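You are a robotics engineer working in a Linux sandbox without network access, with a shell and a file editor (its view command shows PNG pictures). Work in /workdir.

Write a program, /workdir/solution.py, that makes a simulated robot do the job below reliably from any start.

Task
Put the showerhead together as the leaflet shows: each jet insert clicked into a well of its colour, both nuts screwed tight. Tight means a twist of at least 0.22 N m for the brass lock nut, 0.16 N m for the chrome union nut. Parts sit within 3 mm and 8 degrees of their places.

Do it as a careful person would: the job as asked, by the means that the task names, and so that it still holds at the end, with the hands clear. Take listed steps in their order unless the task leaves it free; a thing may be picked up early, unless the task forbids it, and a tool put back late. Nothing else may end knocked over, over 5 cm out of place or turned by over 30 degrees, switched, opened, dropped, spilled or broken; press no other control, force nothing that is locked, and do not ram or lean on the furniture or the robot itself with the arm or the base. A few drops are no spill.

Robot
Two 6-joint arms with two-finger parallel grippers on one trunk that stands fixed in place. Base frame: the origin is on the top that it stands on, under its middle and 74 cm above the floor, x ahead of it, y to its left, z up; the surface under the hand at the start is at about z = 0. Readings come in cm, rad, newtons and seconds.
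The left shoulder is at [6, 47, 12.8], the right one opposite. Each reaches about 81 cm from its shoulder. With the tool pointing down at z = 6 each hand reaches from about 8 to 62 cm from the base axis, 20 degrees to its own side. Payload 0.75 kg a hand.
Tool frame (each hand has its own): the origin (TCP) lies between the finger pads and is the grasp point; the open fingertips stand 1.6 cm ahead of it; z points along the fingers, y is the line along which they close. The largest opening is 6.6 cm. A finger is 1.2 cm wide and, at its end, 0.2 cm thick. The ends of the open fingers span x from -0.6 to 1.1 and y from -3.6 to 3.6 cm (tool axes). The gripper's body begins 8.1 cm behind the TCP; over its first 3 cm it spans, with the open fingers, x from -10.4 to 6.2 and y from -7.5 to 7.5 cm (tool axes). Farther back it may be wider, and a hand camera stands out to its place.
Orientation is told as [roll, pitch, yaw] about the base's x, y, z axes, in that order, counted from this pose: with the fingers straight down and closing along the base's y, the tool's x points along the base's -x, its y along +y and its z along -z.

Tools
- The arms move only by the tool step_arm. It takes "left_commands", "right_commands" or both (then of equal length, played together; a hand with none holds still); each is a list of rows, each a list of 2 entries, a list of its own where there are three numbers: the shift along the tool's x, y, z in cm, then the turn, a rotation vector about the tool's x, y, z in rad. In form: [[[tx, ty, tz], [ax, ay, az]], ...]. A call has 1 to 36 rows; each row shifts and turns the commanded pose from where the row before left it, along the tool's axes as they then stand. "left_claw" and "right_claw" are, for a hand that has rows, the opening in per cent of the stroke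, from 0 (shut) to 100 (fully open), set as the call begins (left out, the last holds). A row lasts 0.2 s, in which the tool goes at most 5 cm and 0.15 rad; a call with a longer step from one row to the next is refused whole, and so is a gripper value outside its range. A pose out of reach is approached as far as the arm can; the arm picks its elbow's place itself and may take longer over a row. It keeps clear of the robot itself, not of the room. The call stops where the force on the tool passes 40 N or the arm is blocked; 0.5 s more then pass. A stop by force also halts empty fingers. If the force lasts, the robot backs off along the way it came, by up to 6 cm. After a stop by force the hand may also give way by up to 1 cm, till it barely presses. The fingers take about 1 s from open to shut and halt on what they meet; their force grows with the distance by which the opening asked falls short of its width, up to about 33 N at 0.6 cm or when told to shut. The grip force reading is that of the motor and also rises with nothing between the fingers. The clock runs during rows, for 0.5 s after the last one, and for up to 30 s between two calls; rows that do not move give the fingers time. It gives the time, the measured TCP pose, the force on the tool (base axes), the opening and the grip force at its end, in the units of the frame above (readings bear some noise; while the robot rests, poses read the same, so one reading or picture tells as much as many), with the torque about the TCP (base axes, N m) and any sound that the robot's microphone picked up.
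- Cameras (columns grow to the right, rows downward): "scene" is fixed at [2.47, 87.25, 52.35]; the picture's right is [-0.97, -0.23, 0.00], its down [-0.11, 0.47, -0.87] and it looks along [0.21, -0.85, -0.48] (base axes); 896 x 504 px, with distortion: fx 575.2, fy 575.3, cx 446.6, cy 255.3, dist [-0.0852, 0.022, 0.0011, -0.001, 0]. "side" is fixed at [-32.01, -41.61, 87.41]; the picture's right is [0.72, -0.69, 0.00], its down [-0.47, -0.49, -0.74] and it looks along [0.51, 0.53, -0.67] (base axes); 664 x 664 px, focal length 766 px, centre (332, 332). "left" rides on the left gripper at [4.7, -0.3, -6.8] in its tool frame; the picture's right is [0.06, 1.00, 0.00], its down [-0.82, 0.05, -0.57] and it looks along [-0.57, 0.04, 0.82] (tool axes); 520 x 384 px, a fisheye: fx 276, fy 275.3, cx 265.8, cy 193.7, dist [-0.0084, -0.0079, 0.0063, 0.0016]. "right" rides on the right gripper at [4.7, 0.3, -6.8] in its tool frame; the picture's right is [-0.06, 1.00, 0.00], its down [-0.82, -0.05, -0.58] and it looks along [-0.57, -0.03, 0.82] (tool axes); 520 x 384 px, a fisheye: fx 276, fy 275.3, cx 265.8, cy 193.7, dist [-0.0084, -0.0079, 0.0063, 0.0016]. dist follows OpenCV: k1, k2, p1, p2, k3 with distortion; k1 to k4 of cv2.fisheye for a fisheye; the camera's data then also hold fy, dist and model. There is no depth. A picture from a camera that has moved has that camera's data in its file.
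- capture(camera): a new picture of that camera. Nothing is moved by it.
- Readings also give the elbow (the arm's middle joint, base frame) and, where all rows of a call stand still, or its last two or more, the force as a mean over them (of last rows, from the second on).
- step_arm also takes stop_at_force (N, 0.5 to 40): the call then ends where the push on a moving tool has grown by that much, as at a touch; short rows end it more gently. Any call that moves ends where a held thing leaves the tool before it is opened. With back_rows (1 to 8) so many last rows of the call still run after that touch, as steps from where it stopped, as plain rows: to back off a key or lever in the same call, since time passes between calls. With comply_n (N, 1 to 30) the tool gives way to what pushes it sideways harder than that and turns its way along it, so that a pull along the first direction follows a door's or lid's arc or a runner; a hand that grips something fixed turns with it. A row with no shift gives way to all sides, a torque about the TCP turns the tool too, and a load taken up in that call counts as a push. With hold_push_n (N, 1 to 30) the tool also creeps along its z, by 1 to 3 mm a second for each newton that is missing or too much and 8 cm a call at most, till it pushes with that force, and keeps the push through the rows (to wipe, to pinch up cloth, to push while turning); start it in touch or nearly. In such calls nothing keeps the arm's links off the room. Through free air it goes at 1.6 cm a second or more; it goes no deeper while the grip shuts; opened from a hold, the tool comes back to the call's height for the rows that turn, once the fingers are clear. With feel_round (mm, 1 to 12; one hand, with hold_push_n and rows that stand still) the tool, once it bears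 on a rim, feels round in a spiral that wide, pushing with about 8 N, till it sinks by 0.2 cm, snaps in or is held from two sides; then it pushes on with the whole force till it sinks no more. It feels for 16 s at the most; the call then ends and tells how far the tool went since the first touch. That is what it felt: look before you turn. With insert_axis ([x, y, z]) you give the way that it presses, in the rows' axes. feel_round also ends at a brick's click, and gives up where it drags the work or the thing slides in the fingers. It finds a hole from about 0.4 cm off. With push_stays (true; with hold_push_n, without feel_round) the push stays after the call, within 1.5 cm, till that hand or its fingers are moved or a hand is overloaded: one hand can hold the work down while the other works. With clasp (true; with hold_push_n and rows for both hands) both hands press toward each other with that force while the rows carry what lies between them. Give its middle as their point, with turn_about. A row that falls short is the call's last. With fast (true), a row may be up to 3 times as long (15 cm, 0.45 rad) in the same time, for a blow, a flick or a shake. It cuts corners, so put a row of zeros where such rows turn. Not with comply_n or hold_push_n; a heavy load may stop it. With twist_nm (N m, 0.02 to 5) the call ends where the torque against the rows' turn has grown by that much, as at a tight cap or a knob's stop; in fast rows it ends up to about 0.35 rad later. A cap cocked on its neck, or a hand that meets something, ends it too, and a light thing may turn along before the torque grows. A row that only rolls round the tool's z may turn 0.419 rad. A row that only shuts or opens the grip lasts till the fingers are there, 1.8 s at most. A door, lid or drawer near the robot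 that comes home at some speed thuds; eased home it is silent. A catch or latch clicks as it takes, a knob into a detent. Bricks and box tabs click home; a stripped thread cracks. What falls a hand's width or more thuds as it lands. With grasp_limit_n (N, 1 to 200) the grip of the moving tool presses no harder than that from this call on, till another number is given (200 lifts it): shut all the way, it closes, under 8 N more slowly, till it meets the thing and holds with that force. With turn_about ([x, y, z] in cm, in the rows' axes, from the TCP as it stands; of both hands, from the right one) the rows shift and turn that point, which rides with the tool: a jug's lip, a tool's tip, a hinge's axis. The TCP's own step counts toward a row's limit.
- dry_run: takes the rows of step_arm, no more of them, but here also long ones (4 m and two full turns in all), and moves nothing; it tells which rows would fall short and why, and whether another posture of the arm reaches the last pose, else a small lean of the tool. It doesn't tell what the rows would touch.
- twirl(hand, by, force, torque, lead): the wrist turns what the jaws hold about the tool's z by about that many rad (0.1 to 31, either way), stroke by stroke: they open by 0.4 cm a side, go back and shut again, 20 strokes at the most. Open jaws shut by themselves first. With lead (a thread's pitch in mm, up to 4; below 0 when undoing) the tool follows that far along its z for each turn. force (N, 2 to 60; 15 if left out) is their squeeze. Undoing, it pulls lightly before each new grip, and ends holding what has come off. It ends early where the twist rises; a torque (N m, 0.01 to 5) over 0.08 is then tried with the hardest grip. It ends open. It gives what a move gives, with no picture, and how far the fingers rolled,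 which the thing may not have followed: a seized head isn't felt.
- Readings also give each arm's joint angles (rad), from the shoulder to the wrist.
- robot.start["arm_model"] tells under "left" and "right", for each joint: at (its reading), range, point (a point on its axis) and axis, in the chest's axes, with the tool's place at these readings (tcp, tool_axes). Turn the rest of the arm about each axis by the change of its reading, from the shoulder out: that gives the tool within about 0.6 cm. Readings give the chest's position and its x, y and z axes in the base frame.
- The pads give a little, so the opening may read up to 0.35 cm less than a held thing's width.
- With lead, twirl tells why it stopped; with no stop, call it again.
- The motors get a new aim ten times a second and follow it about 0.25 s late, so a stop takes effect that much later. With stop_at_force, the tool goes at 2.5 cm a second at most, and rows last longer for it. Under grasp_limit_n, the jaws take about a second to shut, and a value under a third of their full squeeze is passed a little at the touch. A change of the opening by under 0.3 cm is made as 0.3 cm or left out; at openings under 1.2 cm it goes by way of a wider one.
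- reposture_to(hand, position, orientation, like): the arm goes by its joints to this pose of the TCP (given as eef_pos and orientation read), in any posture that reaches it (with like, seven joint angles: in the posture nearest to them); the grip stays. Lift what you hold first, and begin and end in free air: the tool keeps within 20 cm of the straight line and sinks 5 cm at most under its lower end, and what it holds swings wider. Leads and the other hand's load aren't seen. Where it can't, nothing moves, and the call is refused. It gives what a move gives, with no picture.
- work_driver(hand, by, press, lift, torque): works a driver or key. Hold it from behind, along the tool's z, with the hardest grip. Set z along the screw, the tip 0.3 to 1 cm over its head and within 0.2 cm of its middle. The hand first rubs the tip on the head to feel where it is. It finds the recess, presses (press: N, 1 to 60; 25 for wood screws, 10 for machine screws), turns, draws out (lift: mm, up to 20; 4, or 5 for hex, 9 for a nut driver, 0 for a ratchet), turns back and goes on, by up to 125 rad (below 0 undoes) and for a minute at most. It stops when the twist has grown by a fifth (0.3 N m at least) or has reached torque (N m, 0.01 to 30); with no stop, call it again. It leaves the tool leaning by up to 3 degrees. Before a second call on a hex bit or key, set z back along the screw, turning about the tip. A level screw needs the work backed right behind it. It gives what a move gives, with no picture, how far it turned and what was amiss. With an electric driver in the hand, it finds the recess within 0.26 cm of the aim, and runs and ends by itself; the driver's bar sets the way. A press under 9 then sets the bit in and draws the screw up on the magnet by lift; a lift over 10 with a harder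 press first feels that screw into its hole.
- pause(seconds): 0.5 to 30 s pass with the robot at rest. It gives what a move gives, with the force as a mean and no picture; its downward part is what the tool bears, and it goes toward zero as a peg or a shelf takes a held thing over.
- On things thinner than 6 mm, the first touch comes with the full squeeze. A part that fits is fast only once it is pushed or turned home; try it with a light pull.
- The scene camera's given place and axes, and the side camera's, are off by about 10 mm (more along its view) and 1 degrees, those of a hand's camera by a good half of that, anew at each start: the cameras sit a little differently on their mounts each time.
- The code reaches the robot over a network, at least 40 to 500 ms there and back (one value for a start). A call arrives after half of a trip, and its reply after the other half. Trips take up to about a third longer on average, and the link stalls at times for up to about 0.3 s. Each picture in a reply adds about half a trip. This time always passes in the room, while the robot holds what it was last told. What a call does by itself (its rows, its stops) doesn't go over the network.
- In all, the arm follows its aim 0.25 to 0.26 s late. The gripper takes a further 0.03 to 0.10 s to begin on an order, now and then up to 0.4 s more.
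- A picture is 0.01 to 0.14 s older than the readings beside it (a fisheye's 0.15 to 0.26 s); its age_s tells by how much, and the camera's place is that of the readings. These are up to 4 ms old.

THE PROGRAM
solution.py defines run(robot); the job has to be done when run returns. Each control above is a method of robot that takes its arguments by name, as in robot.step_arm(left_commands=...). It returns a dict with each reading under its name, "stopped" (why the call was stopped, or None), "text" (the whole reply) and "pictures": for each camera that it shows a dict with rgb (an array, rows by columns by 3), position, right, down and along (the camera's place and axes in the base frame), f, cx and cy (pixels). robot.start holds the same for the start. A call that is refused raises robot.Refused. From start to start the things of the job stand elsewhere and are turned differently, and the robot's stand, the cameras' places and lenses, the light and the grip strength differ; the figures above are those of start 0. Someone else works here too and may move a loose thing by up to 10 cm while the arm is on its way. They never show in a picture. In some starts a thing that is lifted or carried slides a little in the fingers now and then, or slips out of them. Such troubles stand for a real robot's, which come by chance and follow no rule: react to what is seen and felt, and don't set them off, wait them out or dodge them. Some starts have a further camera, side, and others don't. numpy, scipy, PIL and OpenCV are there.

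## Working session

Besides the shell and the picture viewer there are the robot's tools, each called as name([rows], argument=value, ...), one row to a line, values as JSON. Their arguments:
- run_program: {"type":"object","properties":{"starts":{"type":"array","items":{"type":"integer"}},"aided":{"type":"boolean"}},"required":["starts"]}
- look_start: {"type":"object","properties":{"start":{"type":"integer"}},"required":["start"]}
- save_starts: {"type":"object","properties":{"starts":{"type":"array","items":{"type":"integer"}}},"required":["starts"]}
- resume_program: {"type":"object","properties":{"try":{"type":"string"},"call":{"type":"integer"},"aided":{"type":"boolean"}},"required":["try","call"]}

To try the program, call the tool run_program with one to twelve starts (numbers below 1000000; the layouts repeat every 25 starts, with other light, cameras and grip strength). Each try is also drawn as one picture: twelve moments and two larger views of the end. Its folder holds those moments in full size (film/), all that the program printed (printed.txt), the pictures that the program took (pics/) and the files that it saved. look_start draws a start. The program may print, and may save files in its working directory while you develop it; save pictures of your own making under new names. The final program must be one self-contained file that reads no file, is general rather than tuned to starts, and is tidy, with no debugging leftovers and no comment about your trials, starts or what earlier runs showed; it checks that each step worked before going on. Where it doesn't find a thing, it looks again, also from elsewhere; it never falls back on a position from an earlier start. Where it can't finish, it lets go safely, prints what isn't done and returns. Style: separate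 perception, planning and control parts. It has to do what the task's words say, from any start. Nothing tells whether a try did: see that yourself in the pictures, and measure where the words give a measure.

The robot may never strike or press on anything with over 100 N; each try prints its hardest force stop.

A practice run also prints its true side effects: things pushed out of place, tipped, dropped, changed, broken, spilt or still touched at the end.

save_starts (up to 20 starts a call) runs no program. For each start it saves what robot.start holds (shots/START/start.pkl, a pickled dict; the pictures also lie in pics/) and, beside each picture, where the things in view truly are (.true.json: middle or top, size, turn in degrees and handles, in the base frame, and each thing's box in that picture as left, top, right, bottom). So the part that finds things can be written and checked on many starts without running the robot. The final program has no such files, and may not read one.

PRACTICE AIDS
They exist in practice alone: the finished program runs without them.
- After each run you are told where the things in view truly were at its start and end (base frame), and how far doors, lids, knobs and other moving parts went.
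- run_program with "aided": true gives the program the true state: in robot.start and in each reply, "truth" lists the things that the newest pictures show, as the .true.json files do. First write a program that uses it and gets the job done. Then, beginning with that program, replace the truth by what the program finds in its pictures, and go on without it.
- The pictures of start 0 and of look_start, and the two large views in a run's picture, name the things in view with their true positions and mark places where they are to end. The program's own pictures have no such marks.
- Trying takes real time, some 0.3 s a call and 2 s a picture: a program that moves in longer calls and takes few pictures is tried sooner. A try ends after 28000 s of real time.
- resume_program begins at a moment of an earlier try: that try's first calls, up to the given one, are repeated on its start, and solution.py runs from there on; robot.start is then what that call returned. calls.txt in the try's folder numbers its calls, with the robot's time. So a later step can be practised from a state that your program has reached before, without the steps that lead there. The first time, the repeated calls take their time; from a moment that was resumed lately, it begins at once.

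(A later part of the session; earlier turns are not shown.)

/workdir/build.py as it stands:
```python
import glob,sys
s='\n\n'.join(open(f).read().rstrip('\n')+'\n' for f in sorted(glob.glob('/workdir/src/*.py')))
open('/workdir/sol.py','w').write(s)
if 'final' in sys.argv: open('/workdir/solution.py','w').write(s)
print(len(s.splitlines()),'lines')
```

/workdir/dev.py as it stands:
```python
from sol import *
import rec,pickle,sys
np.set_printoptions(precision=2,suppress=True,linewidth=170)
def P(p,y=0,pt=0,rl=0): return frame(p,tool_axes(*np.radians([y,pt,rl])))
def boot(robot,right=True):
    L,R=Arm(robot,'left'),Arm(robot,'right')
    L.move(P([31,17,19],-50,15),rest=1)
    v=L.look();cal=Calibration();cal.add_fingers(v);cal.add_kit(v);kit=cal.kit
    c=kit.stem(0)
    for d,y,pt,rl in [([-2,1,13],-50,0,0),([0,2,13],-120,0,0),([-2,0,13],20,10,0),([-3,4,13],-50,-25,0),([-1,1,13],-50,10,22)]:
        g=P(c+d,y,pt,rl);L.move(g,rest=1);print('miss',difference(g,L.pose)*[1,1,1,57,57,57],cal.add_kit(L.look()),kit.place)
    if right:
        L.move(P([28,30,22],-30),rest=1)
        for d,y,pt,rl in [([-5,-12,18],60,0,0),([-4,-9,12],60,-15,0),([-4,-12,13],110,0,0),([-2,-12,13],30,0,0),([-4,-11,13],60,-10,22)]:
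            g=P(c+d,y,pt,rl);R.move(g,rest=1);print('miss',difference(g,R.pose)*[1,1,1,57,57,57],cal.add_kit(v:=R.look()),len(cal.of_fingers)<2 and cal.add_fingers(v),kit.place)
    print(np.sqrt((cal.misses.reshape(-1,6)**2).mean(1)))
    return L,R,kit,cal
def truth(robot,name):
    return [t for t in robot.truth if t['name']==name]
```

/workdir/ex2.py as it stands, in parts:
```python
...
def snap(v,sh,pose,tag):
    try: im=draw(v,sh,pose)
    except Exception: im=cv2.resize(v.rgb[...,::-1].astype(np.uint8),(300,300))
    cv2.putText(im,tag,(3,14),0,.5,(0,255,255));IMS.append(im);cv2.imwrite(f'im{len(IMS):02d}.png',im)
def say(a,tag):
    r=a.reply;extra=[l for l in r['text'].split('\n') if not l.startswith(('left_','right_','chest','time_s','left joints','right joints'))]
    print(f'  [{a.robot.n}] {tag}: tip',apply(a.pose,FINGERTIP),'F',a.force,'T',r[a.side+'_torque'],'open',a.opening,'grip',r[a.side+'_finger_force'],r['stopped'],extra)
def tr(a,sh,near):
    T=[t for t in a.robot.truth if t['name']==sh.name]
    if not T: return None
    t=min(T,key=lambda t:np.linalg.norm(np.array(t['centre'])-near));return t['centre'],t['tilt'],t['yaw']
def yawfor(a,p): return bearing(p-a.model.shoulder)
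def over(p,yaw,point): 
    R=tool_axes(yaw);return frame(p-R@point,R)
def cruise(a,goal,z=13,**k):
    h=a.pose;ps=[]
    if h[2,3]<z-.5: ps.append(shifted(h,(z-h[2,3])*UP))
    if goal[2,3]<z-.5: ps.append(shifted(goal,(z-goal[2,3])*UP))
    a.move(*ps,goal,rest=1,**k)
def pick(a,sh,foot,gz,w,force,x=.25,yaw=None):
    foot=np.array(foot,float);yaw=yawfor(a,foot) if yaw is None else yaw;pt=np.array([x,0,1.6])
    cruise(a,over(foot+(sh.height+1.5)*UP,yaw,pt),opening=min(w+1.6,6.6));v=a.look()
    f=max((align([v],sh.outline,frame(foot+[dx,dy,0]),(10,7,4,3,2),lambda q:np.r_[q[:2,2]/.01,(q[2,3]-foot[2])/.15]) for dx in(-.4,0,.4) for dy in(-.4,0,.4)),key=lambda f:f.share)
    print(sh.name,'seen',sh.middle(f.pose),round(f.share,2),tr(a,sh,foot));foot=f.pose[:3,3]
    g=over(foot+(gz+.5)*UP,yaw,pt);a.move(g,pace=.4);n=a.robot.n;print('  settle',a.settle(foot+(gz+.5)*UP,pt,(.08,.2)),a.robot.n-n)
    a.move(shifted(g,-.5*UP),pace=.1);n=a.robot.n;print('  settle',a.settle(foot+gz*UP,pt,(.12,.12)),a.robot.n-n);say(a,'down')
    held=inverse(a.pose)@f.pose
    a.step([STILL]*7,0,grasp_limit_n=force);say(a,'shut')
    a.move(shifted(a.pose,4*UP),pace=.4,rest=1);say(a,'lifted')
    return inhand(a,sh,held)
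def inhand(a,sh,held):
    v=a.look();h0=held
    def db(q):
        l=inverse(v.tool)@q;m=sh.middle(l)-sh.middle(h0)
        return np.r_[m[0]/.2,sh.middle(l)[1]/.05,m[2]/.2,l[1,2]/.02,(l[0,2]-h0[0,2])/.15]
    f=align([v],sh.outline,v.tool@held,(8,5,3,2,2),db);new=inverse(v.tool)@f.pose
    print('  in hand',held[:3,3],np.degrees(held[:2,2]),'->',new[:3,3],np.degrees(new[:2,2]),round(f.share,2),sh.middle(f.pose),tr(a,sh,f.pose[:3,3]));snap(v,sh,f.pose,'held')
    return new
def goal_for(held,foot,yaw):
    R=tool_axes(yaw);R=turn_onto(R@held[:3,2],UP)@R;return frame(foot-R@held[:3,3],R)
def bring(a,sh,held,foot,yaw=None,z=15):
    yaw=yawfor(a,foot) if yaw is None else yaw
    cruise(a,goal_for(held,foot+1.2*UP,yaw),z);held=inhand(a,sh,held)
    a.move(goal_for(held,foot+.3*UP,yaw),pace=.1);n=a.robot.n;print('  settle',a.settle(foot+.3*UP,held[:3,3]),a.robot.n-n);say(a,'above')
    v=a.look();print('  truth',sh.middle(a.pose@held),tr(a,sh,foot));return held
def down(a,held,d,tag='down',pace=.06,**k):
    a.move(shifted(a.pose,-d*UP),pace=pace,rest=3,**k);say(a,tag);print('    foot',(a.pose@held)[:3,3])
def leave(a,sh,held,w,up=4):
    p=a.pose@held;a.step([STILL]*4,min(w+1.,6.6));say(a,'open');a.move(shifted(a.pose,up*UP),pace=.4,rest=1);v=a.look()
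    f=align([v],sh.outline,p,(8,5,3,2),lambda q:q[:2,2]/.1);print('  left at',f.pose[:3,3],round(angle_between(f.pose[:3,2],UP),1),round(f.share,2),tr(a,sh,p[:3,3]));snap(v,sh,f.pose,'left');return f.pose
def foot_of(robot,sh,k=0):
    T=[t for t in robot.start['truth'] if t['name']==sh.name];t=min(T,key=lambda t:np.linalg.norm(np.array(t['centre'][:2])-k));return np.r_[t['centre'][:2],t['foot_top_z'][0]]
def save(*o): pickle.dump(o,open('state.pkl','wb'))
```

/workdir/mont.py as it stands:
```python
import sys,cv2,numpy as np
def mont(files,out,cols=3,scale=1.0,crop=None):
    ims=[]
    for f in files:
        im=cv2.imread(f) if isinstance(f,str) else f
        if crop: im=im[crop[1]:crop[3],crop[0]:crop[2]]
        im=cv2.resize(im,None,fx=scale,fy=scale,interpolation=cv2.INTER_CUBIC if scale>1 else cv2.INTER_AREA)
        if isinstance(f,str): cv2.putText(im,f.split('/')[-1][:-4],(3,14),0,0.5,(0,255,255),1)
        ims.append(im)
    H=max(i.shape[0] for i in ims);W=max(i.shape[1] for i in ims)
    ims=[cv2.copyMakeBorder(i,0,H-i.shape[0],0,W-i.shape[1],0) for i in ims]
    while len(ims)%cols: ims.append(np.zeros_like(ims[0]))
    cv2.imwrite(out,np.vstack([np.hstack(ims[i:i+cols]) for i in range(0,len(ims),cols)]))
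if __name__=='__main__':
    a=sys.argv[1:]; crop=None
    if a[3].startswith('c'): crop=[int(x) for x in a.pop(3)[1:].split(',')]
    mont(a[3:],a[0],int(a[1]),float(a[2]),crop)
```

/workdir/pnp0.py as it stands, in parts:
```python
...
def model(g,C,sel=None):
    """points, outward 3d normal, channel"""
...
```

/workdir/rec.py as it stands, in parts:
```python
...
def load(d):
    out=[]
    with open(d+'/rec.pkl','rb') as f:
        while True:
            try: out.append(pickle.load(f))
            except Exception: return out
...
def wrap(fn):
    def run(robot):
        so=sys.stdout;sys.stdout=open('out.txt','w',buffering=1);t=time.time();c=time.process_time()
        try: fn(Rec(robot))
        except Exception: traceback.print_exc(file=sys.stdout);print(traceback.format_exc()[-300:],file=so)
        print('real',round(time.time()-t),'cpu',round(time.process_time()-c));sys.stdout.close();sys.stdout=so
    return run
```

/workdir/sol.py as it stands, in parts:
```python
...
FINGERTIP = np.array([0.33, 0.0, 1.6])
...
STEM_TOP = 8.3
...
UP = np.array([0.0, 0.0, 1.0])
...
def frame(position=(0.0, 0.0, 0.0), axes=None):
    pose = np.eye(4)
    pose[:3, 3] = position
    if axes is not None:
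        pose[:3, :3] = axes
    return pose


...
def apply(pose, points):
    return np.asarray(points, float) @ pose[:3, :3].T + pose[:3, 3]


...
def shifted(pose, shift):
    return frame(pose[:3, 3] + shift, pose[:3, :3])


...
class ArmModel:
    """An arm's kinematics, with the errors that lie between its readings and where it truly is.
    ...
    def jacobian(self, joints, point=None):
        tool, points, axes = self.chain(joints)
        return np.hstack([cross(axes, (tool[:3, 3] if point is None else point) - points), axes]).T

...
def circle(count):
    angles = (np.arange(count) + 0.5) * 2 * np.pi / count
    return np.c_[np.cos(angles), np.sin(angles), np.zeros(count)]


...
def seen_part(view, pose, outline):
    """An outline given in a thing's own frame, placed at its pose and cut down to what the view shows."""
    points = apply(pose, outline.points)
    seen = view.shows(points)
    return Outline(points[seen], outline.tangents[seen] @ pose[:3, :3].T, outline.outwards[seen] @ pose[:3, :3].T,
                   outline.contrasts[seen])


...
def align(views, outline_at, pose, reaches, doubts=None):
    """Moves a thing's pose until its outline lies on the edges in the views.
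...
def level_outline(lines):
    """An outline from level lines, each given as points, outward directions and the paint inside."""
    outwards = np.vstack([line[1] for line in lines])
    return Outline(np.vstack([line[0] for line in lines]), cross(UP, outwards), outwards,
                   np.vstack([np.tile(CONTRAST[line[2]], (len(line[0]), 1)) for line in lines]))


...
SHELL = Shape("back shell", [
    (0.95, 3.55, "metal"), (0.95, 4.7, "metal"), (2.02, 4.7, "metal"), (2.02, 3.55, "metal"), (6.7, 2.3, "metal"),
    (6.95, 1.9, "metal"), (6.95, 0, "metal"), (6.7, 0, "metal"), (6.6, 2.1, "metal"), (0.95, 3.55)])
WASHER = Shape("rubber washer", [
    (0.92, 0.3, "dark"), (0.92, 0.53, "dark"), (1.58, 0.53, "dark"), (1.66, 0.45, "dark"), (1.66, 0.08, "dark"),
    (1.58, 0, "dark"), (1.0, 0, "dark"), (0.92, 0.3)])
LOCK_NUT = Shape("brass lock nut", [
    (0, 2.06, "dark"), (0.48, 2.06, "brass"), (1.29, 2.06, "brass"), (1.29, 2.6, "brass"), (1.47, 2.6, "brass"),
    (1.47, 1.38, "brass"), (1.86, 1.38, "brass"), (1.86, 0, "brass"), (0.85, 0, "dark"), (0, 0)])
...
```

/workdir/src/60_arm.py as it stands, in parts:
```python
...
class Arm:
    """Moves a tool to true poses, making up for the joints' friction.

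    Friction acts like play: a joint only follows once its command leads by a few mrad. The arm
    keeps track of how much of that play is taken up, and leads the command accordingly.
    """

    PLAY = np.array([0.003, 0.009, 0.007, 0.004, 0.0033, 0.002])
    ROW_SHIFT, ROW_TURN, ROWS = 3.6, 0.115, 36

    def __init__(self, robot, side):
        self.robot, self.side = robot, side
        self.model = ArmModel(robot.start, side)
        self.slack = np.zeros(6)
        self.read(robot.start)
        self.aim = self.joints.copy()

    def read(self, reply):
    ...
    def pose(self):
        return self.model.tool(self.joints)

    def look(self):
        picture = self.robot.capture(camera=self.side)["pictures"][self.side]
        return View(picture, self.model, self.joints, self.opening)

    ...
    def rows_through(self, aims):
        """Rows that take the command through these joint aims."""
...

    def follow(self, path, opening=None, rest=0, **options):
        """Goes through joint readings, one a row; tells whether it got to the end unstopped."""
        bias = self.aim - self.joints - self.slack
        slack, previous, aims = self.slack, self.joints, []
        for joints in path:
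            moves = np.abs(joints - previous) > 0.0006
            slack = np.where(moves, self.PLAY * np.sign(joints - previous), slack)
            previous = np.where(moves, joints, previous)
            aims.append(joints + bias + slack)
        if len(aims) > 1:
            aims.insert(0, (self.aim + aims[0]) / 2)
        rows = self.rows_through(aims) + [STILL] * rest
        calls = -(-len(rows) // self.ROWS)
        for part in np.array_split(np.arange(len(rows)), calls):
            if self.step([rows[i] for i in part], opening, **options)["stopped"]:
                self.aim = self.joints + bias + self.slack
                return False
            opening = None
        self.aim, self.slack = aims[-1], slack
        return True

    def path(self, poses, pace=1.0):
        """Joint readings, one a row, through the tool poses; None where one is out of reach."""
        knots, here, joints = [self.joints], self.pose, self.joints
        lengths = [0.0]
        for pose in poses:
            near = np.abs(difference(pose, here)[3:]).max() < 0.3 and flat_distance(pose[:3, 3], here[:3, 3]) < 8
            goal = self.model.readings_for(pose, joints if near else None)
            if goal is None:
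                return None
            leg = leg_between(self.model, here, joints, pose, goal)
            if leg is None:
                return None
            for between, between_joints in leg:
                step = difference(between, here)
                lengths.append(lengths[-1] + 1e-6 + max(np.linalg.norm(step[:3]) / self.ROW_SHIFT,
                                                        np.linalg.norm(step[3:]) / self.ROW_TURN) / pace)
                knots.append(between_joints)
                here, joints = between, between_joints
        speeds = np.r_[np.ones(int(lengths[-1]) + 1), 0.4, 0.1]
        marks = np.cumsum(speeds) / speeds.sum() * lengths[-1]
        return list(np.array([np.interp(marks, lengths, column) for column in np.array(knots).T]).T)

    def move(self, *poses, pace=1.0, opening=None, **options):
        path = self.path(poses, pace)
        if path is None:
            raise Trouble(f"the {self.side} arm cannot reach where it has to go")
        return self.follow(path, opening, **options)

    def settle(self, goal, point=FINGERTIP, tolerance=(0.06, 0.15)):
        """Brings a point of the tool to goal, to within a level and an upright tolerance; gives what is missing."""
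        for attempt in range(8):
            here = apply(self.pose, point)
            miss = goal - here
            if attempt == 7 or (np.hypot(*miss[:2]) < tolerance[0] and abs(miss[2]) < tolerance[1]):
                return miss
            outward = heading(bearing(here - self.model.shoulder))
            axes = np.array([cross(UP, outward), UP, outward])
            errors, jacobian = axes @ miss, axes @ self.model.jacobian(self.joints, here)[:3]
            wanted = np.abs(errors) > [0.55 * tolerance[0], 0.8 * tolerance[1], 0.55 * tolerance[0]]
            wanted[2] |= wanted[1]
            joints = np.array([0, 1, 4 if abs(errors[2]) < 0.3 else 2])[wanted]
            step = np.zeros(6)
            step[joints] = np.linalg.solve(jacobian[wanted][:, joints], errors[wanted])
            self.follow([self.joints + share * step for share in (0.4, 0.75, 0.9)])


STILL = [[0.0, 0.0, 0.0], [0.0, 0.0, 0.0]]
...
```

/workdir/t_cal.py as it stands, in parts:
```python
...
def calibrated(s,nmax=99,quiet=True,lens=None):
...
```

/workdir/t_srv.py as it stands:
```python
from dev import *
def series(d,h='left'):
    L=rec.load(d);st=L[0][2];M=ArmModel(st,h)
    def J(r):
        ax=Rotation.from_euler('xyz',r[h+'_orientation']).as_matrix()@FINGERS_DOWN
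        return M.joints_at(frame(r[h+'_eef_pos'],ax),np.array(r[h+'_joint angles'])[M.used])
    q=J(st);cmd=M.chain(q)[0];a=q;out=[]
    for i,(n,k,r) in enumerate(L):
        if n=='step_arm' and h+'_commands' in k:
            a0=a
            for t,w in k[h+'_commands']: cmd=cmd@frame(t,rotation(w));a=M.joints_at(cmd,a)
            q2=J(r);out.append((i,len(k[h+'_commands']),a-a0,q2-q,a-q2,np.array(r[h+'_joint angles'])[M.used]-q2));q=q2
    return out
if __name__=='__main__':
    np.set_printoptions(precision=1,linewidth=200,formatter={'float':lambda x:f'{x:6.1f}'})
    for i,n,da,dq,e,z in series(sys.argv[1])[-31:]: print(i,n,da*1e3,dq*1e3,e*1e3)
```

```bash
cd /workdir && cat runs/010_start10/out.txt; python3 mont.py v/a.png 5 1 runs/010_start10/im*.png
```

```text
miss [ 0.1  -0.1   0.04 -0.2  -0.1   0.05] True [33.12  9.49 -0.01 -0.01]
miss [-0.06  0.18  0.03  0.4   0.36 -0.2 ] True [33.08  9.49 -0.   -0.01]
miss [ 0.09 -0.04 -0.09 -0.09 -0.62  0.15] True [33.12  9.48  0.01 -0.01]
miss [ 0.13 -0.17  0.17 -0.45  0.28 -0.25] True [33.12  9.48  0.01 -0.01]
miss [ 0.11  0.05  0.17  0.54 -1.38  0.64] True [33.1   9.5   0.01 -0.01]
miss [ 0.05 -0.06  0.79  1.1   0.08  0.23] True True [33.99 10.15  0.01  0.01]
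miss [ 0.01  0.19  0.46  0.93 -0.34  0.13] True False [33.84 10.05  0.03  0.01]
miss [-0.23 -0.04 -0.49 -1.14  0.64  0.09] True False [33.79 10.04  0.04  0.01]
miss [ 0.05 -0.01 -0.03  0.11 -0.23 -0.37] True False [33.82 10.05  0.03  0.01]
miss [-0.09 -0.01  0.39  0.55 -0.05  0.27] True False [33.77 10.04  0.03  0.01]
[0.29 0.31 0.33 0.38 0.5  0.22 0.31 0.51 0.55 0.41 0.25 0.27 0.28]
back shell seen [ 38.84 -11.46   3.33] 0.67 ([39.2, -11.5, 3.3], 0, -90.0)
  settle [0.04 0.04 0.19] 1
  settle [-0.04  0.04  0.1 ] 4
  [32] down: tip [ 38.81 -11.57   4.69] F [ 0.1  2.7 -0.4] T [-0.03, 0.06, -0.03] open 5.6 grip 0.1 None []
  [33] shut: tip [ 38.91 -11.52   4.79] F [ 1.58  1.62 -0.02] T [-0.02, 0.01, -0.03] open 3.99 grip 32.4 None []
  [34] lifted: tip [ 39.02 -11.43   8.72] F [ 0.9 -0.6 -2. ] T [0.07, -0.04, 0.0] open 3.99 grip 33.3 None []
  in hand [0.24 0.08 5.3 ] [-0.31 -0.34] -> [0.39 0.03 5.35] [-0.24 -0.34] 0.69 [ 38.97 -11.42   7.31] ([39.3, -11.4, 7.2], 0, -90.0)
  [37] shell: tip [ 38.92 -11.46   4.86] F [0.73 0.42 0.2 ] T [-0.07, 0.04, 0.01] open 3.99 grip 32.6 None []
    foot [ 38.9  -11.46   1.1 ]
  [38] open: tip [ 38.94 -11.44   4.82] F [ 0.04 -0.08  0.65] T [-0.03, 0.05, 0.0] open 5.0 grip 0.1 None []
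  left at [ 38.9  -11.42   0.97] 0.4 0.68 ([39.2, -11.4, 3.3], 0, -74.0)
orange jet insert seen [20.67 11.07  1.87] 0.98 ([21.1, 11.0, 1.9], 0, 89.0)
  settle [-0.03 -0.08 -0.11] 7
  settle [-0.1   0.05 -0.  ] 2
  [54] down: tip [20.74 11.09  1.77] F [ 0.8 -1.5 -0.9] T [0.0, -0.01, 0.01] open 3.99 grip 0.0 None []
  [55] shut: tip [20.67 11.03  1.83] F [ 0.61 -0.75 -0.15] T [-0.01, -0.04, -0.02] open 2.24 grip 33.1 None []
  [56] lifted: tip [20.7  10.83  5.81] F [-0.2  0.3 -1. ] T [-0.04, -0.05, 0.0] open 2.24 grip 33.0 None []
  in hand [ 0.34 -0.07  2.45] [-0.28  0.15] -> [0.23 0.   2.45] [-0.34  0.24] 0.89 [20.67 10.77  5.92] ([21.1, 10.8, 5.9], 0, 89.0)
well 1 [35.89 13.78  2.  ] [2.12 3.74 1.4 ]
  in hand [0.23 0.   2.45] [-0.34  0.24] -> [0.23 0.01 2.45] [-0.49 -0.02] 0.85 [35.89 13.86  4.53] ([36.3, 13.8, 4.5], 1, 38.0)
  settle [-0.01 -0.05  0.07] 3
  [63] above: tip [35.95 13.93  3.07] F [ 1.9 -1.7 -1.4] T [-0.05, -0.03, 0.04] open 2.24 grip 32.6 None []
  truth [35.91 13.83  3.18] ([36.3, 13.8, 3.1], 1, 37.0)
  [65] down: tip [36.08 13.85  3.08] F [ 0.35 -0.4   0.47] T [0.0, 0.05, 0.05] open 2.24 grip 32.8 None []
    foot [36.05 13.74  2.23]
  [66] down: tip [36.18 13.71  2.93] F [0.15 0.02 0.88] T [0.02, 0.04, 0.0] open 2.24 grip 32.7 None []
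    foot [36.15 13.6   2.09]
  [67] down: tip [36.17 13.7   2.79] F [-1.19  1.44  4.59] T [0.03, 0.04, 0.02] open 2.24 grip 32.7 None []
    foot [36.14 13.59  1.95]
  [68] down: tip [36.2  13.68  2.76] F [-2.84  3.62 10.44] T [0.01, 0.08, 0.02] open 2.24 grip 32.6 None []
    foot [36.17 13.57  1.92]
  [69] down: tip [36.27 13.64  2.74] F [-5.22  4.99 15.31] T [0.05, 0.09, 0.0] open 2.24 grip 33.2 None []
    foot [36.24 13.52  1.9 ]
  [70] down: tip [36.25 13.66  2.37] F [-3.74  3.95 15.36] T [0.12, 0.04, -0.01] open 2.24 grip 33.4 None []
    foot [36.22 13.55  1.53]
  [71] open: tip [36.22 13.69  2.46] F [-0.8   0.99  0.07] T [-0.1, -0.04, 0.01] open 3.36 grip 0.1 None []
  left at [36.05 13.51  1.44] 1.3 0.79 ([36.5, 13.6, 2.5], 0, 39.0)
orange jet insert seen [15.46  4.22  0.93] 0.99 ([15.9, 4.3, 1.0], 0, -137.0)
  settle [-0.02 -0.07  0.16] 3
  settle [ 0.02 -0.03  0.08] 2
  [82] down: tip [15.42  4.33  0.75] F [0.3 1.3 0.8] T [0.0, 0.01, 0.02] open 3.95 grip 0.1 None []
  [83] shut: tip [15.41  4.32  0.75] F [0.24 0.84 3.62] T [0.0, 0.01, -0.01] open 2.24 grip 32.9 None []
  [84] lifted: tip [15.3   4.22  4.66] F [ 0.  -1.4 -2. ] T [-0.04, -0.03, -0.02] open 2.24 grip 32.8 None []
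  in hand [0.22 0.01 2.37] [-0.31  0.34] -> [0.16 0.   2.33] [-0.38  0.36] 0.87 [15.29  4.1   4.91] ([15.7, 4.2, 4.9], 0, -137.0)
well 3 [29.47 10.    2.  ] [-4.3  -0.03  1.4 ]
  in hand [0.16 0.   2.33] [-0.38  0.36] -> [0.2  0.01 2.29] [-0.69  0.15] 0.87 [29.18 10.12  4.89] ([29.7, 10.1, 4.8], 1, -58.0)
  settle [ 0.05  0.01 -0.07] 6
  [94] above: tip [29.28  9.98  3.06] F [ 0.8 -0.5  0. ] T [0.02, 0.03, 0.0] open 2.24 grip 33.0 None []
  truth [29.42 10.    3.32] ([29.8, 10.0, 3.3], 0, -59.0)
  [96] down: tip [29.3   9.75  2.7 ] F [-0.01  0.05  0.53] T [0.04, 0.02, 0.01] open 2.24 grip 33.3 None []
    foot [29.45  9.76  2.01]
  [97] push 5: tip [29.33  9.75  2.66] F [-0.8   1.75  6.6 ] T [-0.05, 0.0, 0.0] open 2.24 grip 33.2 None []
    foot [29.47  9.75  1.97]
  [98] push 12: tip [29.51  9.86  2.23] F [-1.6   3.32 11.31] T [0.18, 0.11, 0.0] open 2.24 grip 33.0 None []
    foot [29.66  9.86  1.54]
  [99] push 20: tip [29.47  9.88  2.1 ] F [-5.15  8.45 19.28] T [0.28, 0.18, 0.0] open 2.24 grip 33.0 None ['heard: snap']
    foot [29.62  9.88  1.41]
  [100] push 28: tip [29.51  9.86  2.01] F [-7.54 12.11 26.75] T [0.35, 0.2, -0.03] open 2.24 grip 32.7 None []
    foot [29.66  9.87  1.32]
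  [101] open: tip [29.47  9.84  2.04] F [-0.44  0.88 -0.13] T [-0.03, -0.04, 0.02] open 3.43 grip 0.0 None []
  left at [29.12  9.7   2.04] 8.6 0.67 ([30.0, 9.9, 2.4], 0, -59.0)
green jet insert seen [27.01 -0.41  1.8 ] 0.98 ([27.4, -0.4, 1.9], 0, -176.0)
  settle [-0.02 -0.06  0.05] 3
  settle [-0.01  0.1   0.04] 3
  [113] down: tip [26.99 -0.44  1.66] F [ 0.2 -2.   0.1] T [0.04, -0.01, 0.0] open 4.03 grip 0.0 None []
  [114] shut: tip [27.06 -0.44  1.65] F [ 1.07 -2.69  0.08] T [0.03, 0.01, 0.02] open 2.24 grip 33.2 None []
  [115] lifted: tip [26.99 -0.31  5.57] F [ 0.5 -0.5 -1.6] T [-0.01, -0.04, -0.02] open 2.24 grip 33.1 None []
  in hand [0.35 0.04 2.41] [-0.1  -0.52] -> [0.27 0.02 2.32] [-0.18 -0.35] 0.87 [26.97 -0.31  5.84] ([27.3, -0.3, 5.8], 0, -176.0)
well 0 [38.07 10.07  2.  ] [4.3  0.03 1.4 ]
  in hand [0.27 0.02 2.32] [-0.18 -0.35] -> [0.29 0.01 2.29] [-0.43 -0.15] 0.84 [38.18  9.95  4.67] ([38.6, 9.9, 4.6], 1, -109.0)
  settle [ 0.01  0.   -0.1 ] 3
  [122] above: tip [38.02 10.06  3.09] F [ 2.1 -1.5 -1.5] T [-0.04, -0.07, -0.01] open 2.24 grip 33.2 None []
  truth [38.06 10.07  3.35] ([38.5, 10.1, 3.3], 0, -110.0)
  [130] down: tip [38.2   9.95  2.66] F [-1.    0.69  1.85] T [0.0, 0.03, 0.01] open 2.24 grip 32.8 None []
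    foot [38.24  9.96  1.97]
  [131] feel: tip [37.89  9.99  2.25] F [-0.11 -0.06  8.66] T [-0.02, -0.02, -0.05] open 2.24 grip 33.3 None ['the left tool went since the first touch: [-0.37, 0.22, 0.01]']
    foot [37.95  9.99  1.56]
  [132] open: tip [37.83 10.06  2.3 ] F [-1.06  1.2   0.22] T [-0.04, -0.02, 0.02] open 3.46 grip 0.2 None []
  left at [37.46  9.84  2.18] 8.8 0.68 ([38.3, 10.0, 2.5], 0, -108.0)
spreader disc seen [36.88 38.05  1.84] 0.93 ([37.4, 38.0, 1.8], 0, 29.0)
  settle [-0.01 -0.08 -0.05] 6
  settle [ 0.06 -0.08  0.08] 1
  [145] down: tip [36.75 38.15  1.56] F [0.7 0.7 0.6] T [-0.06, -0.08, 0.0] open 5.04 grip 0.0 None []
  [146] shut: tip [36.61 38.09  1.45] F [-0.29  0.59  2.94] T [-0.2, 0.18, 0.01] open 3.18 grip 32.8 None []
  [147] lifted: tip [36.25 37.98  5.69] F [ 0.9 -0.1 -2.3] T [-0.01, -0.08, -0.01] open 3.18 grip 32.8 None []
  in hand [ 0.17 -0.06  2.22] [0.46 0.16] -> [-0.02  0.02  2.1 ] [0.68 0.19] 0.85 [36.53 37.93  6.1 ] ([37.1, 37.9, 6.0], 0, 29.0)
  in hand [-0.02  0.02  2.1 ] [0.68 0.19] -> [-0.02  0.02  2.11] [0.67 0.24] 0.86 [33.66 10.03 10.57] ([34.1, 10.0, 10.6], 0, -8.0)
  settle [0.02 0.05 0.01] 3
  [154] above: tip [33.53 10.25  9.13] F [ 3.  -3.6 -0.8] T [0.04, 0.05, 0.03] open 3.18 grip 33.0 None []
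  truth [33.76  9.99  9.52] ([34.1, 10.0, 9.5], 0, -8.0)
  [156] down: tip [33.67 10.09  7.9 ] F [0.01 0.37 0.17] T [0.02, 0.05, 0.02] open 3.18 grip 33.8 None []
    foot [33.89  9.83  7.39]
  [157] down: tip [33.73  9.99  6.63] F [-0.15  0.57  1.03] T [0.05, 0.09, -0.01] open 3.18 grip 33.2 None []
    foot [33.95  9.72  6.12]
  [158] down: tip [33.71  9.99  5.37] F [-1.44  1.68  1.38] T [0.04, 0.11, -0.02] open 3.18 grip 32.9 None []
    foot [33.94  9.73  4.86]
  [159] down: tip [33.72  9.99  3.94] F [-1.8   2.73  3.5 ] T [0.11, -0.17, 0.03] open 3.18 grip 32.9 None []
    foot [33.94  9.72  3.43]
  [160] down: tip [33.68 10.01  3.91] F [-1.3  2.2  0.1] T [-0.08, -0.06, -0.01] open 3.18 grip 32.5 stopped in row 5 (left hand): the force on the tool changed by as much as was asked; the commanded pose now lies on the row's line, as far along as the tool got ["stopped in row 5 (left hand): the force on the tool changed by as much as was asked; the commanded pose now lies on the row's line, as far along as the tool got"]
    foot [33.9   9.75  3.4 ]
  [161] open: tip [33.67  9.99  3.92] F [-0.75  1.58  0.03] T [-0.04, 0.05, -0.03] open 4.38 grip 0.1 None []
  left at [33.83  9.79  3.45] 1.4 0.67 ([34.2, 9.8, 4.3], 1, -8.0)
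real 369 cpu 6
```

```bash
cd /workdir
python3 - <<'E'
from t_srv import *
np.set_printoptions(precision=1,linewidth=200,formatter={'float':lambda x:f'{x:6.2f}'})
for d,stop in(('runs/010_start10',96),('runs/009_start5',99),('runs/008_start5',99)):
    L=rec.load(d);M=ArmModel(L[0][2],'left');E=[];T=[];I=[]
    for i,n,da,dq,e,z in series(d):
        if i>stop: break
        r=L[i][2];q=np.array(r['left_joint angles'])[M.used];J=M.jacobian(q);J[:3]/=100
        t=-J.T@np.r_[r.get('left_mean force',r['left_contact_force']),r['left_torque']];E.append(e);T.append(t);I.append(i)
        if '010' in d and 57<=i<=72: print(i,da*1e3,dq*1e3,e*1e3,t)
    E=np.array(E);T=np.array(T)
    for j in range(6):
        k,b=np.polyfit(E[:,j],T[:,j],1);print(d,j,'kp',round(k,1),'bias',round(-b/k*1e3,1),'res mrad',round(np.std(T[:,j]-k*E[:,j]-b)/k*1e3,1),'e sd',round(E[:,j].std()*1e3,1))
E
```

```text
58 [-350.20 203.54 -208.58   5.32  32.40 -1253.56] [-346.69 177.54 -222.48   7.34  41.18 -1247.59] [ -4.85  -0.89   5.26  13.25  -5.74 -14.88] [ -0.25   0.30   0.13  -0.09  -0.07  -0.01]
60 [  0.58  22.84   8.69   2.40 -22.37  -9.88] [ -1.62  19.75  16.07   7.26 -23.76 -14.66] [ -2.65   2.19  -2.11   8.39  -4.35 -10.11] [  0.09   0.10   0.15  -0.01   0.05  -0.05]
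61 [  0.00   0.00  -0.00  -0.00  -7.90  -0.00] [  0.75   4.40  -1.33  -2.16  -2.39   0.76] [ -3.40  -2.21  -0.78  10.55  -9.85 -10.87] [ -0.04  -0.09  -0.83  -0.05  -0.55  -0.00]
62 [ -0.00 -22.50   0.00  -0.00  -3.56   0.00] [ -0.05  -0.67   0.88  -0.51  -7.53  -1.74] [ -3.35 -24.03  -1.66  11.07  -5.88  -9.13] [ -0.47  -1.09  -0.01  -0.12   0.40   0.05]
63 [ -0.00  -4.34   0.00   0.00   8.81   0.00] [ -0.87  -1.83  -2.20   0.86   5.89  -1.39] [ -2.47 -26.54   0.54  10.21  -2.96  -7.74] [  0.17  -0.37   0.51   0.03   0.55  -0.04]
65 [  0.00  22.39   3.88   0.05 -14.86  -0.10] [ -0.40  -1.36   2.11  -1.31  -9.91   0.32] [ -2.08  -2.79   2.31  11.57  -7.91  -8.16] [  0.05   0.22   0.27  -0.05   0.08  -0.05]
66 [  0.00   4.39   3.88   0.04  -8.27  -0.09] [  0.59   1.00   3.81  -0.37 -14.28   1.06] [ -2.66   0.60   2.37  11.98  -1.90  -9.31] [  0.06   0.37   0.23   0.01  -0.02   0.00]
67 [  0.00   4.43   3.83   0.04  -8.26  -0.09] [  0.32   2.09   1.74  -0.09  -3.82   0.47] [ -2.98   2.95   4.46  12.11  -6.34  -9.88] [  0.05   1.88   0.60   0.01  -0.38  -0.02]
68 [  0.00   4.47   3.78   0.04  -8.24  -0.09] [  0.10   0.74  -0.07  -0.41  -1.60   0.32] [ -3.08   6.68   8.31  12.56 -12.97 -10.29] [  0.15   4.31   1.30   0.03  -0.89  -0.02]
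69 [  0.00   4.47   3.77   0.04  -8.24  -0.09] [ -0.86  -0.01   0.91   0.62  -5.36  -1.03] [ -2.22  11.16  11.17  11.98 -15.85  -9.35] [ -0.26   6.28   1.76  -0.08  -1.38   0.00]
70 [  0.00   4.48   3.76   0.04  -8.24  -0.09] [  1.16   4.32   6.68  -2.73 -11.28   0.74] [ -3.38  11.32   8.25  14.75 -12.80 -10.18] [ -0.08   6.41   2.31   0.08  -1.05   0.02]
71 [  0.00   0.00   0.00   0.00   0.00   0.00] [  0.04  -0.38  -2.85   0.16   6.39  -0.21] [ -3.41  11.69  11.11  14.59 -19.19  -9.97] [  0.04   0.02  -0.31  -0.03  -0.15  -0.01]
72 [  0.00 -71.71 -72.62  -0.38 118.87   4.88] [  1.37 -35.68 -50.63   0.86  97.30   4.94] [ -4.78 -24.34 -10.88  13.36   2.39 -10.03] [ -0.18  -0.54  -0.11  -0.08   0.20   0.01]
runs/010_start10 0 kp 20.1 bias -1.0 res mrad 9.0 e sd 3.3
runs/010_start10 1 kp 64.9 bias -15.4 res mrad 17.9 e sd 12.3
runs/010_start10 2 kp 59.8 bias -1.2 res mrad 8.5 e sd 5.0
runs/010_start10 3 kp -1.4 bias 8.1 res mrad -49.3 e sd 3.1
runs/010_start10 4 kp 31.5 bias -4.6 res mrad 11.9 e sd 4.7
runs/010_start10 5 kp 1.4 bias -7.3 res mrad 16.1 e sd 4.1
runs/009_start5 0 kp 0.9 bias -29.2 res mrad 258.5 e sd 1.9
runs/009_start5 1 kp 58.9 bias -7.8 res mrad 5.2 e sd 3.3
runs/009_start5 2 kp 67.7 bias 4.8 res mrad 4.5 e sd 5.8
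runs/009_start5 3 kp -20.9 bias 12.4 res mrad -4.7 e sd 0.7
runs/009_start5 4 kp -44.5 bias -8.4 res mrad -4.8 e sd 2.5
runs/009_start5 5 kp 0.9 bias -1.3 res mrad 20.7 e sd 1.7
runs/008_start5 0 kp -3.7 bias 5.8 res mrad -41.1 e sd 5.8
runs/008_start5 1 kp 1.9 bias 24.2 res mrad 104.3 e sd 8.0
runs/008_start5 2 kp 65.7 bias -1.4 res mrad 7.4 e sd 6.4
runs/008_start5 3 kp 2.8 bias 6.0 res mrad 31.1 e sd 2.6
runs/008_start5 4 kp 17.4 bias 3.0 res mrad 21.1 e sd 3.7
runs/008_start5 5 kp 0.9 bias -0.6 res mrad 28.4 e sd 6.0
```

```bash
cd /workdir && python3 - <<'E'
s=open('/workdir/src/60_arm.py').read()
s=s.replace("PLAY = np.array([0.003, 0.009, 0.007, 0.004, 0.0033, 0.002])","PLAY = np.array([0.003, 0.011, 0.0075, 0.003, 0.0033, 0.002])\n    STIFFNESS = np.array([100.0, 530.0, 170.0, 40.0, 90.0, 30.0])")
s=s.replace("self.slack = np.zeros(6)","self.bias = np.zeros(6)")
a=s.index("    def follow");b=s.index("    def path")
s=s[:a]+'''    def command(self, aims, opening=None, rest=0, **options):
        rows = self.rows_through(aims) + [STILL] * rest
        for part in np.array_split(np.arange(len(rows)), -(-len(rows) // self.ROWS)):
            if self.step([rows[i] for i in part], opening, **options)["stopped"]:
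                self.aim = self.joints + self.bias
                return False
            opening = None
        self.aim = aims[-1]
        return True

    def follow(self, path, opening=None, rest=0, **options):
        """Goes through joint readings, one a row; tells whether it got to the end unstopped."""
        direction, previous, turning_point, aims = np.zeros(6), self.joints, self.joints, [self.aim]
        for joints in path:
            moves = np.abs(joints - previous) > 0.0006
            turning_point = np.where(moves & (np.sign(joints - previous) != direction), previous, turning_point)
            direction = np.where(moves, np.sign(joints - previous), direction)
            previous = np.where(moves, joints, previous)
            aims.append(np.where(direction != 0, joints + self.bias + self.PLAY * direction, self.aim))
        aims[0] = (aims[0] + aims[1]) / 2
        if not self.command(aims, opening, rest, **options):
            return False
        if np.linalg.norm(self.force) < 4.5:
            lead = self.aim - self.joints
            trust = np.clip((self.joints - turning_point) * direction / 0.015, 0.0, 1.0) * np.where(
                np.abs(self.joints - turning_point) < 0.04, 0.5, 1.0)
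            self.bias = np.clip(self.bias + trust * (lead - self.PLAY * direction - self.bias),
                                lead - 1.15 * self.PLAY, lead + 1.15 * self.PLAY)
        return True

    def push(self, force):
        """Leads the command so that the tool's push on what it touches comes nearer to straight down with this force."""
        jacobian = self.model.jacobian(self.joints, apply(self.pose, FINGERTIP))[:3] / 100
        step = jacobian.T @ (self.force - force * UP) / self.STIFFNESS * [0, 1, 1, 0, 1, 0]
        return self.command([self.aim + share * step for share in (0.3, 0.6, 0.85, 1.0)], rest=3)

'''+s[b:]
s=s.replace("(0.4, 0.75, 0.9)","(0.4, 0.75, 1.0)")
open('/workdir/src/60_arm.py','w').write(s)
s=open('/workdir/ex2.py').read()
a=s.index("def bring");b=s.index("def leave")
s=s[:a]+'''def bring(a,sh,held,foot,yaw=None,z=15):
    yaw=yawfor(a,foot) if yaw is None else yaw
    cruise(a,goal_for(held,foot+1.3*UP,yaw),z);held=inhand(a,sh,held);a.yaw=yaw
    for h in(.8,.5,.2): a.move(goal_for(held,foot+h*UP,yaw),pace=.07);print('   step',(a.pose@held)[:3,3]-foot-h*UP)
    n=a.robot.n;print('  settle',a.settle(foot+.2*UP,held[:3,3],(.09,.2)),a.robot.n-n)
    return held
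def down(a,held,foot,zs,lim=4.5,pace=.07):
    for z in zs:
        a.move(goal_for(held,np.r_[foot[:2],z],a.yaw),pace=pace,rest=2);print('   down',z,(a.pose@held)[:3,3]-[*foot[:2],0],a.force,heard(a))
        if a.force[2]>lim: break
def heard(a): return [l for l in a.reply['text'].split('\\n') if not l.startswith(('left_','right_','chest','time_s','left joints','right joints'))] or ''
def press(a,held,fs):
    for f in fs: a.push(f);print('   push',f,(a.pose@held)[:3,3],a.force,heard(a))
'''+s[b:]
s=s.replace("""    g=over(foot+(gz+.5)*UP,yaw,pt);a.move(g,pace=.4);n=a.robot.n;print('  settle',a.settle(foot+(gz+.5)*UP,pt,(.08,.2)),a.robot.n-n)
    a.move(shifted(g,-.5*UP),pace=.1);n=a.robot.n;print('  settle',a.settle(foot+gz*UP,pt,(.12,.12)),a.robot.n-n);say(a,'down')
""","""    for h,p in((.7,.4),(.3,.07),(0,.07)): a.move(over(foot+(gz+h)*UP,yaw,pt),pace=p);print('   step',apply(a.pose,pt)-foot-(gz+h)*UP)
    n=a.robot.n;print('  settle',a.settle(foot+gz*UP,pt,(.1,.15)),a.robot.n-n)
""").replace("a.move(shifted(a.pose,4*UP),pace=.4,rest=1);say(a,'lifted')","a.move(shifted(a.pose,4*UP),pace=.4,rest=1)").replace(";say(a,'open')","")
s+='''
def resume(robot,d):
    from t_cal import calibrated
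    import os;cwd=os.getcwd();os.chdir('/workdir');cal,out=calibrated(d,11);st=rec.load('runs/'+d)[0][2];os.chdir(cwd)
    robot.start={**st,**robot.start,'truth':st['truth']};L,R=Arm(robot,'left'),Arm(robot,'right');L.model=out[0][1].model;R.model=out[8][1].model
    return L,R,cal.kit,cal
def stem(a,kit):
    v=a.look()
    o=lambda v,p:seen_part(v,p,level_outline([(.53*circle(28)+STEM_TOP*UP,circle(28),'dark')]))
    f=align([v],o,kit.pose,(8,5,3,2),lambda q:np.r_[(q[2,3]-kit.place[2])/.02,q[:2,2]/.001]);print('  stem',f.pose[:3,3],f.share,tr(a,type('x',(),{'name':'face plate'}),kit.stem()));kit.place[:2]=f.pose[:2,3]
def twirl(a,**k):
    a.read(a.robot.twirl(hand=a.side,**k));a.aim=a.joints+a.bias;say(a,f'twirl {k}');print('   roll',a.joints[5])
'''
open('/workdir/ex2.py','w').write(s)
E
python3 build.py
cat > solution.py <<'E'
import sys; sys.path.insert(0,'/workdir')
from ex2 import *
def main(robot):
    L,R,kit,cal=resume(robot,'010_start10')
    print(robot.dry_run(left_commands=[STILL]))
    held=pick(R,SHELL,[38.9,-11.4,.9],3.85,4.0,200)
    spot=np.array([25.5,-4.,.9]);held=bring(R,SHELL,held,spot,z=9);down(R,held,spot,(.8,.6));leave(R,SHELL,held,4)
    cruise(R,P([30,-32,22],30))
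    cruise(L,P(kit.stem()+[-1,1,4],-50,10));stem(L,kit);c=kit.stem()
    held=pick(L,SHELL,spot,3.85,4.0,200);held=bring(L,SHELL,held,c-3.55*UP,z=16.5)
    down(L,held,c,(4.6,4.3,4.,3.2,2.5,2.2,1.9,1.6,1.3,1.));leave(L,SHELL,held,4,5);stem(L,kit);c=kit.stem()
    held=pick(L,WASHER,foot_of(robot,WASHER),-.05,3.3,8);held=bring(L,WASHER,held,c)
    down(L,held,c,(8.2,7.9,7.6,7.2,6.9,6.6,6.3,6.));leave(L,WASHER,held,3.3,4);stem(L,kit);c=kit.stem()
    held=pick(L,LOCK_NUT,foot_of(robot,LOCK_NUT),.5,3.8,200,x=.05,yaw=-.6);held=bring(L,LOCK_NUT,held,c)
    down(L,held,c,(8.2,7.9,7.6,7.3,7.));print(robot.n,tr(L,LOCK_NUT,c));v=L.look();snap(v,LOCK_NUT,L.pose@held,'on');print(tr(L,LOCK_NUT,c))
    for k in range(4):
        twirl(L,by=6.3,force=30,torque=.3,lead=2.);v=L.look();f=align([v],LOCK_NUT.outline,frame((L.pose@held)[:3,3]),(8,5,3,2),lambda q:q[:2,2]/.05);snap(v,LOCK_NUT,f.pose,'tw');print(f.pose[:3,3],f.share,tr(L,LOCK_NUT,c))
    L.move(shifted(L.pose,4*UP),pace=.4,rest=1);say(L,'up');L.look()
run=rec.wrap(main)
E
```

```text
878 lines
```

resume_program(try="010_start10", call=164, aided=true)

```text
start 10: the program ran to its end; ended at 350 s after 36 calls; force stops 0; side effects: sh shell is still touched; picture: runs/011_start10/film.png
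truly, at the start (base frame, cm): spreader disc middle [37.4, 38.0, 1.8], turned 29.0 degrees; back shell middle [39.2, -11.5, 3.3], turned -90.0 degrees; rubber washer middle [41.5, 22.5, 2.1], turned -90.0 degrees; red strainer middle [15.8, 20.3, 0.7], turned -73.0 degrees; brass swivel middle [27.8, 49.5, 2.2], turned 126.0 degrees; orange jet insert middle [15.5, -8.4, 1.0], turned -170.0 degrees; green jet insert middle [27.4, -0.4, 1.9], turned -176.0 degrees; orange jet insert middle [15.9, 4.3, 1.0], turned -137.0 degrees; green jet insert middle [24.6, -16.2, 1.9], turned 8.0 degrees; orange jet insert middle [21.1, 11.0, 1.9], turned 89.0 degrees; green jet insert middle [29.4, -17.0, 1.9], turned 160.0 degrees; brass lock nut middle [8.3, 29.2, 1.3], turned -99.0 degrees; chrome union nut middle [9.7, 21.1, 1.6], turned -125.0 degrees; orange t-shirt middle [35.6, 61.8, 3.2], its own corners (two of the hem, then the upper outer ends) [[36.0, 53.9, 0.1], [35.2, 61.1, 0.1], [45.4, 66.7, 0.1], [27.9, 56.3, 0.1]], the middle of its top edge [37.9, 70.2, 0.5], 20% lying open
truly, at the end (base frame, cm): spreader disc middle [34.2, 9.8, 4.3], turned -8.0 degrees; back shell middle [25.9, -3.9, 7.1], turned -55.0 degrees; rubber washer middle [41.5, 22.5, 2.1], turned -90.0 degrees; red strainer middle [15.8, 20.3, 0.7], turned -73.0 degrees; brass swivel middle [27.8, 49.5, 2.2], turned 126.0 degrees; orange jet insert middle [15.5, -8.4, 1.0], turned -170.0 degrees; green jet insert middle [38.5, 9.8, 2.5], turned -110.0 degrees; orange jet insert middle [30.0, 9.8, 2.4], turned -58.0 degrees; green jet insert middle [24.6, -16.2, 1.9], turned 8.0 degrees; orange jet insert middle [36.5, 13.5, 2.5], turned 39.0 degrees; green jet insert middle [29.4, -17.0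, 1.9], turned 160.0 degrees; brass lock nut middle [8.3, 29.2, 1.3], turned -99.0 degrees; chrome union nut middle [9.7, 21.1, 1.6], turned -125.0 degrees; face plate middle [33.2, 9.8, 4.6], turned -91.0 degrees; blue work board middle [33.0, 10.0, 1.1], turned -90.0 degrees; showerhead leaflet middle [60.7, 11.4, 13.3], turned -89.0 degrees
^^^^^^^^^^^^^^
  File "/workdir/ex2.py", line 23, in cruise
    a.move(*ps,goal,rest=1,**k)
    ~~~~~~^^^^^^^^^^^^^^^^^^^^^
  File "/workdir/sol.py", line 839, in move
    raise Trouble(f"the {self.side} arm cannot reach where it has to go")
sol.Trouble: the left arm cannot reach where it has to go
```

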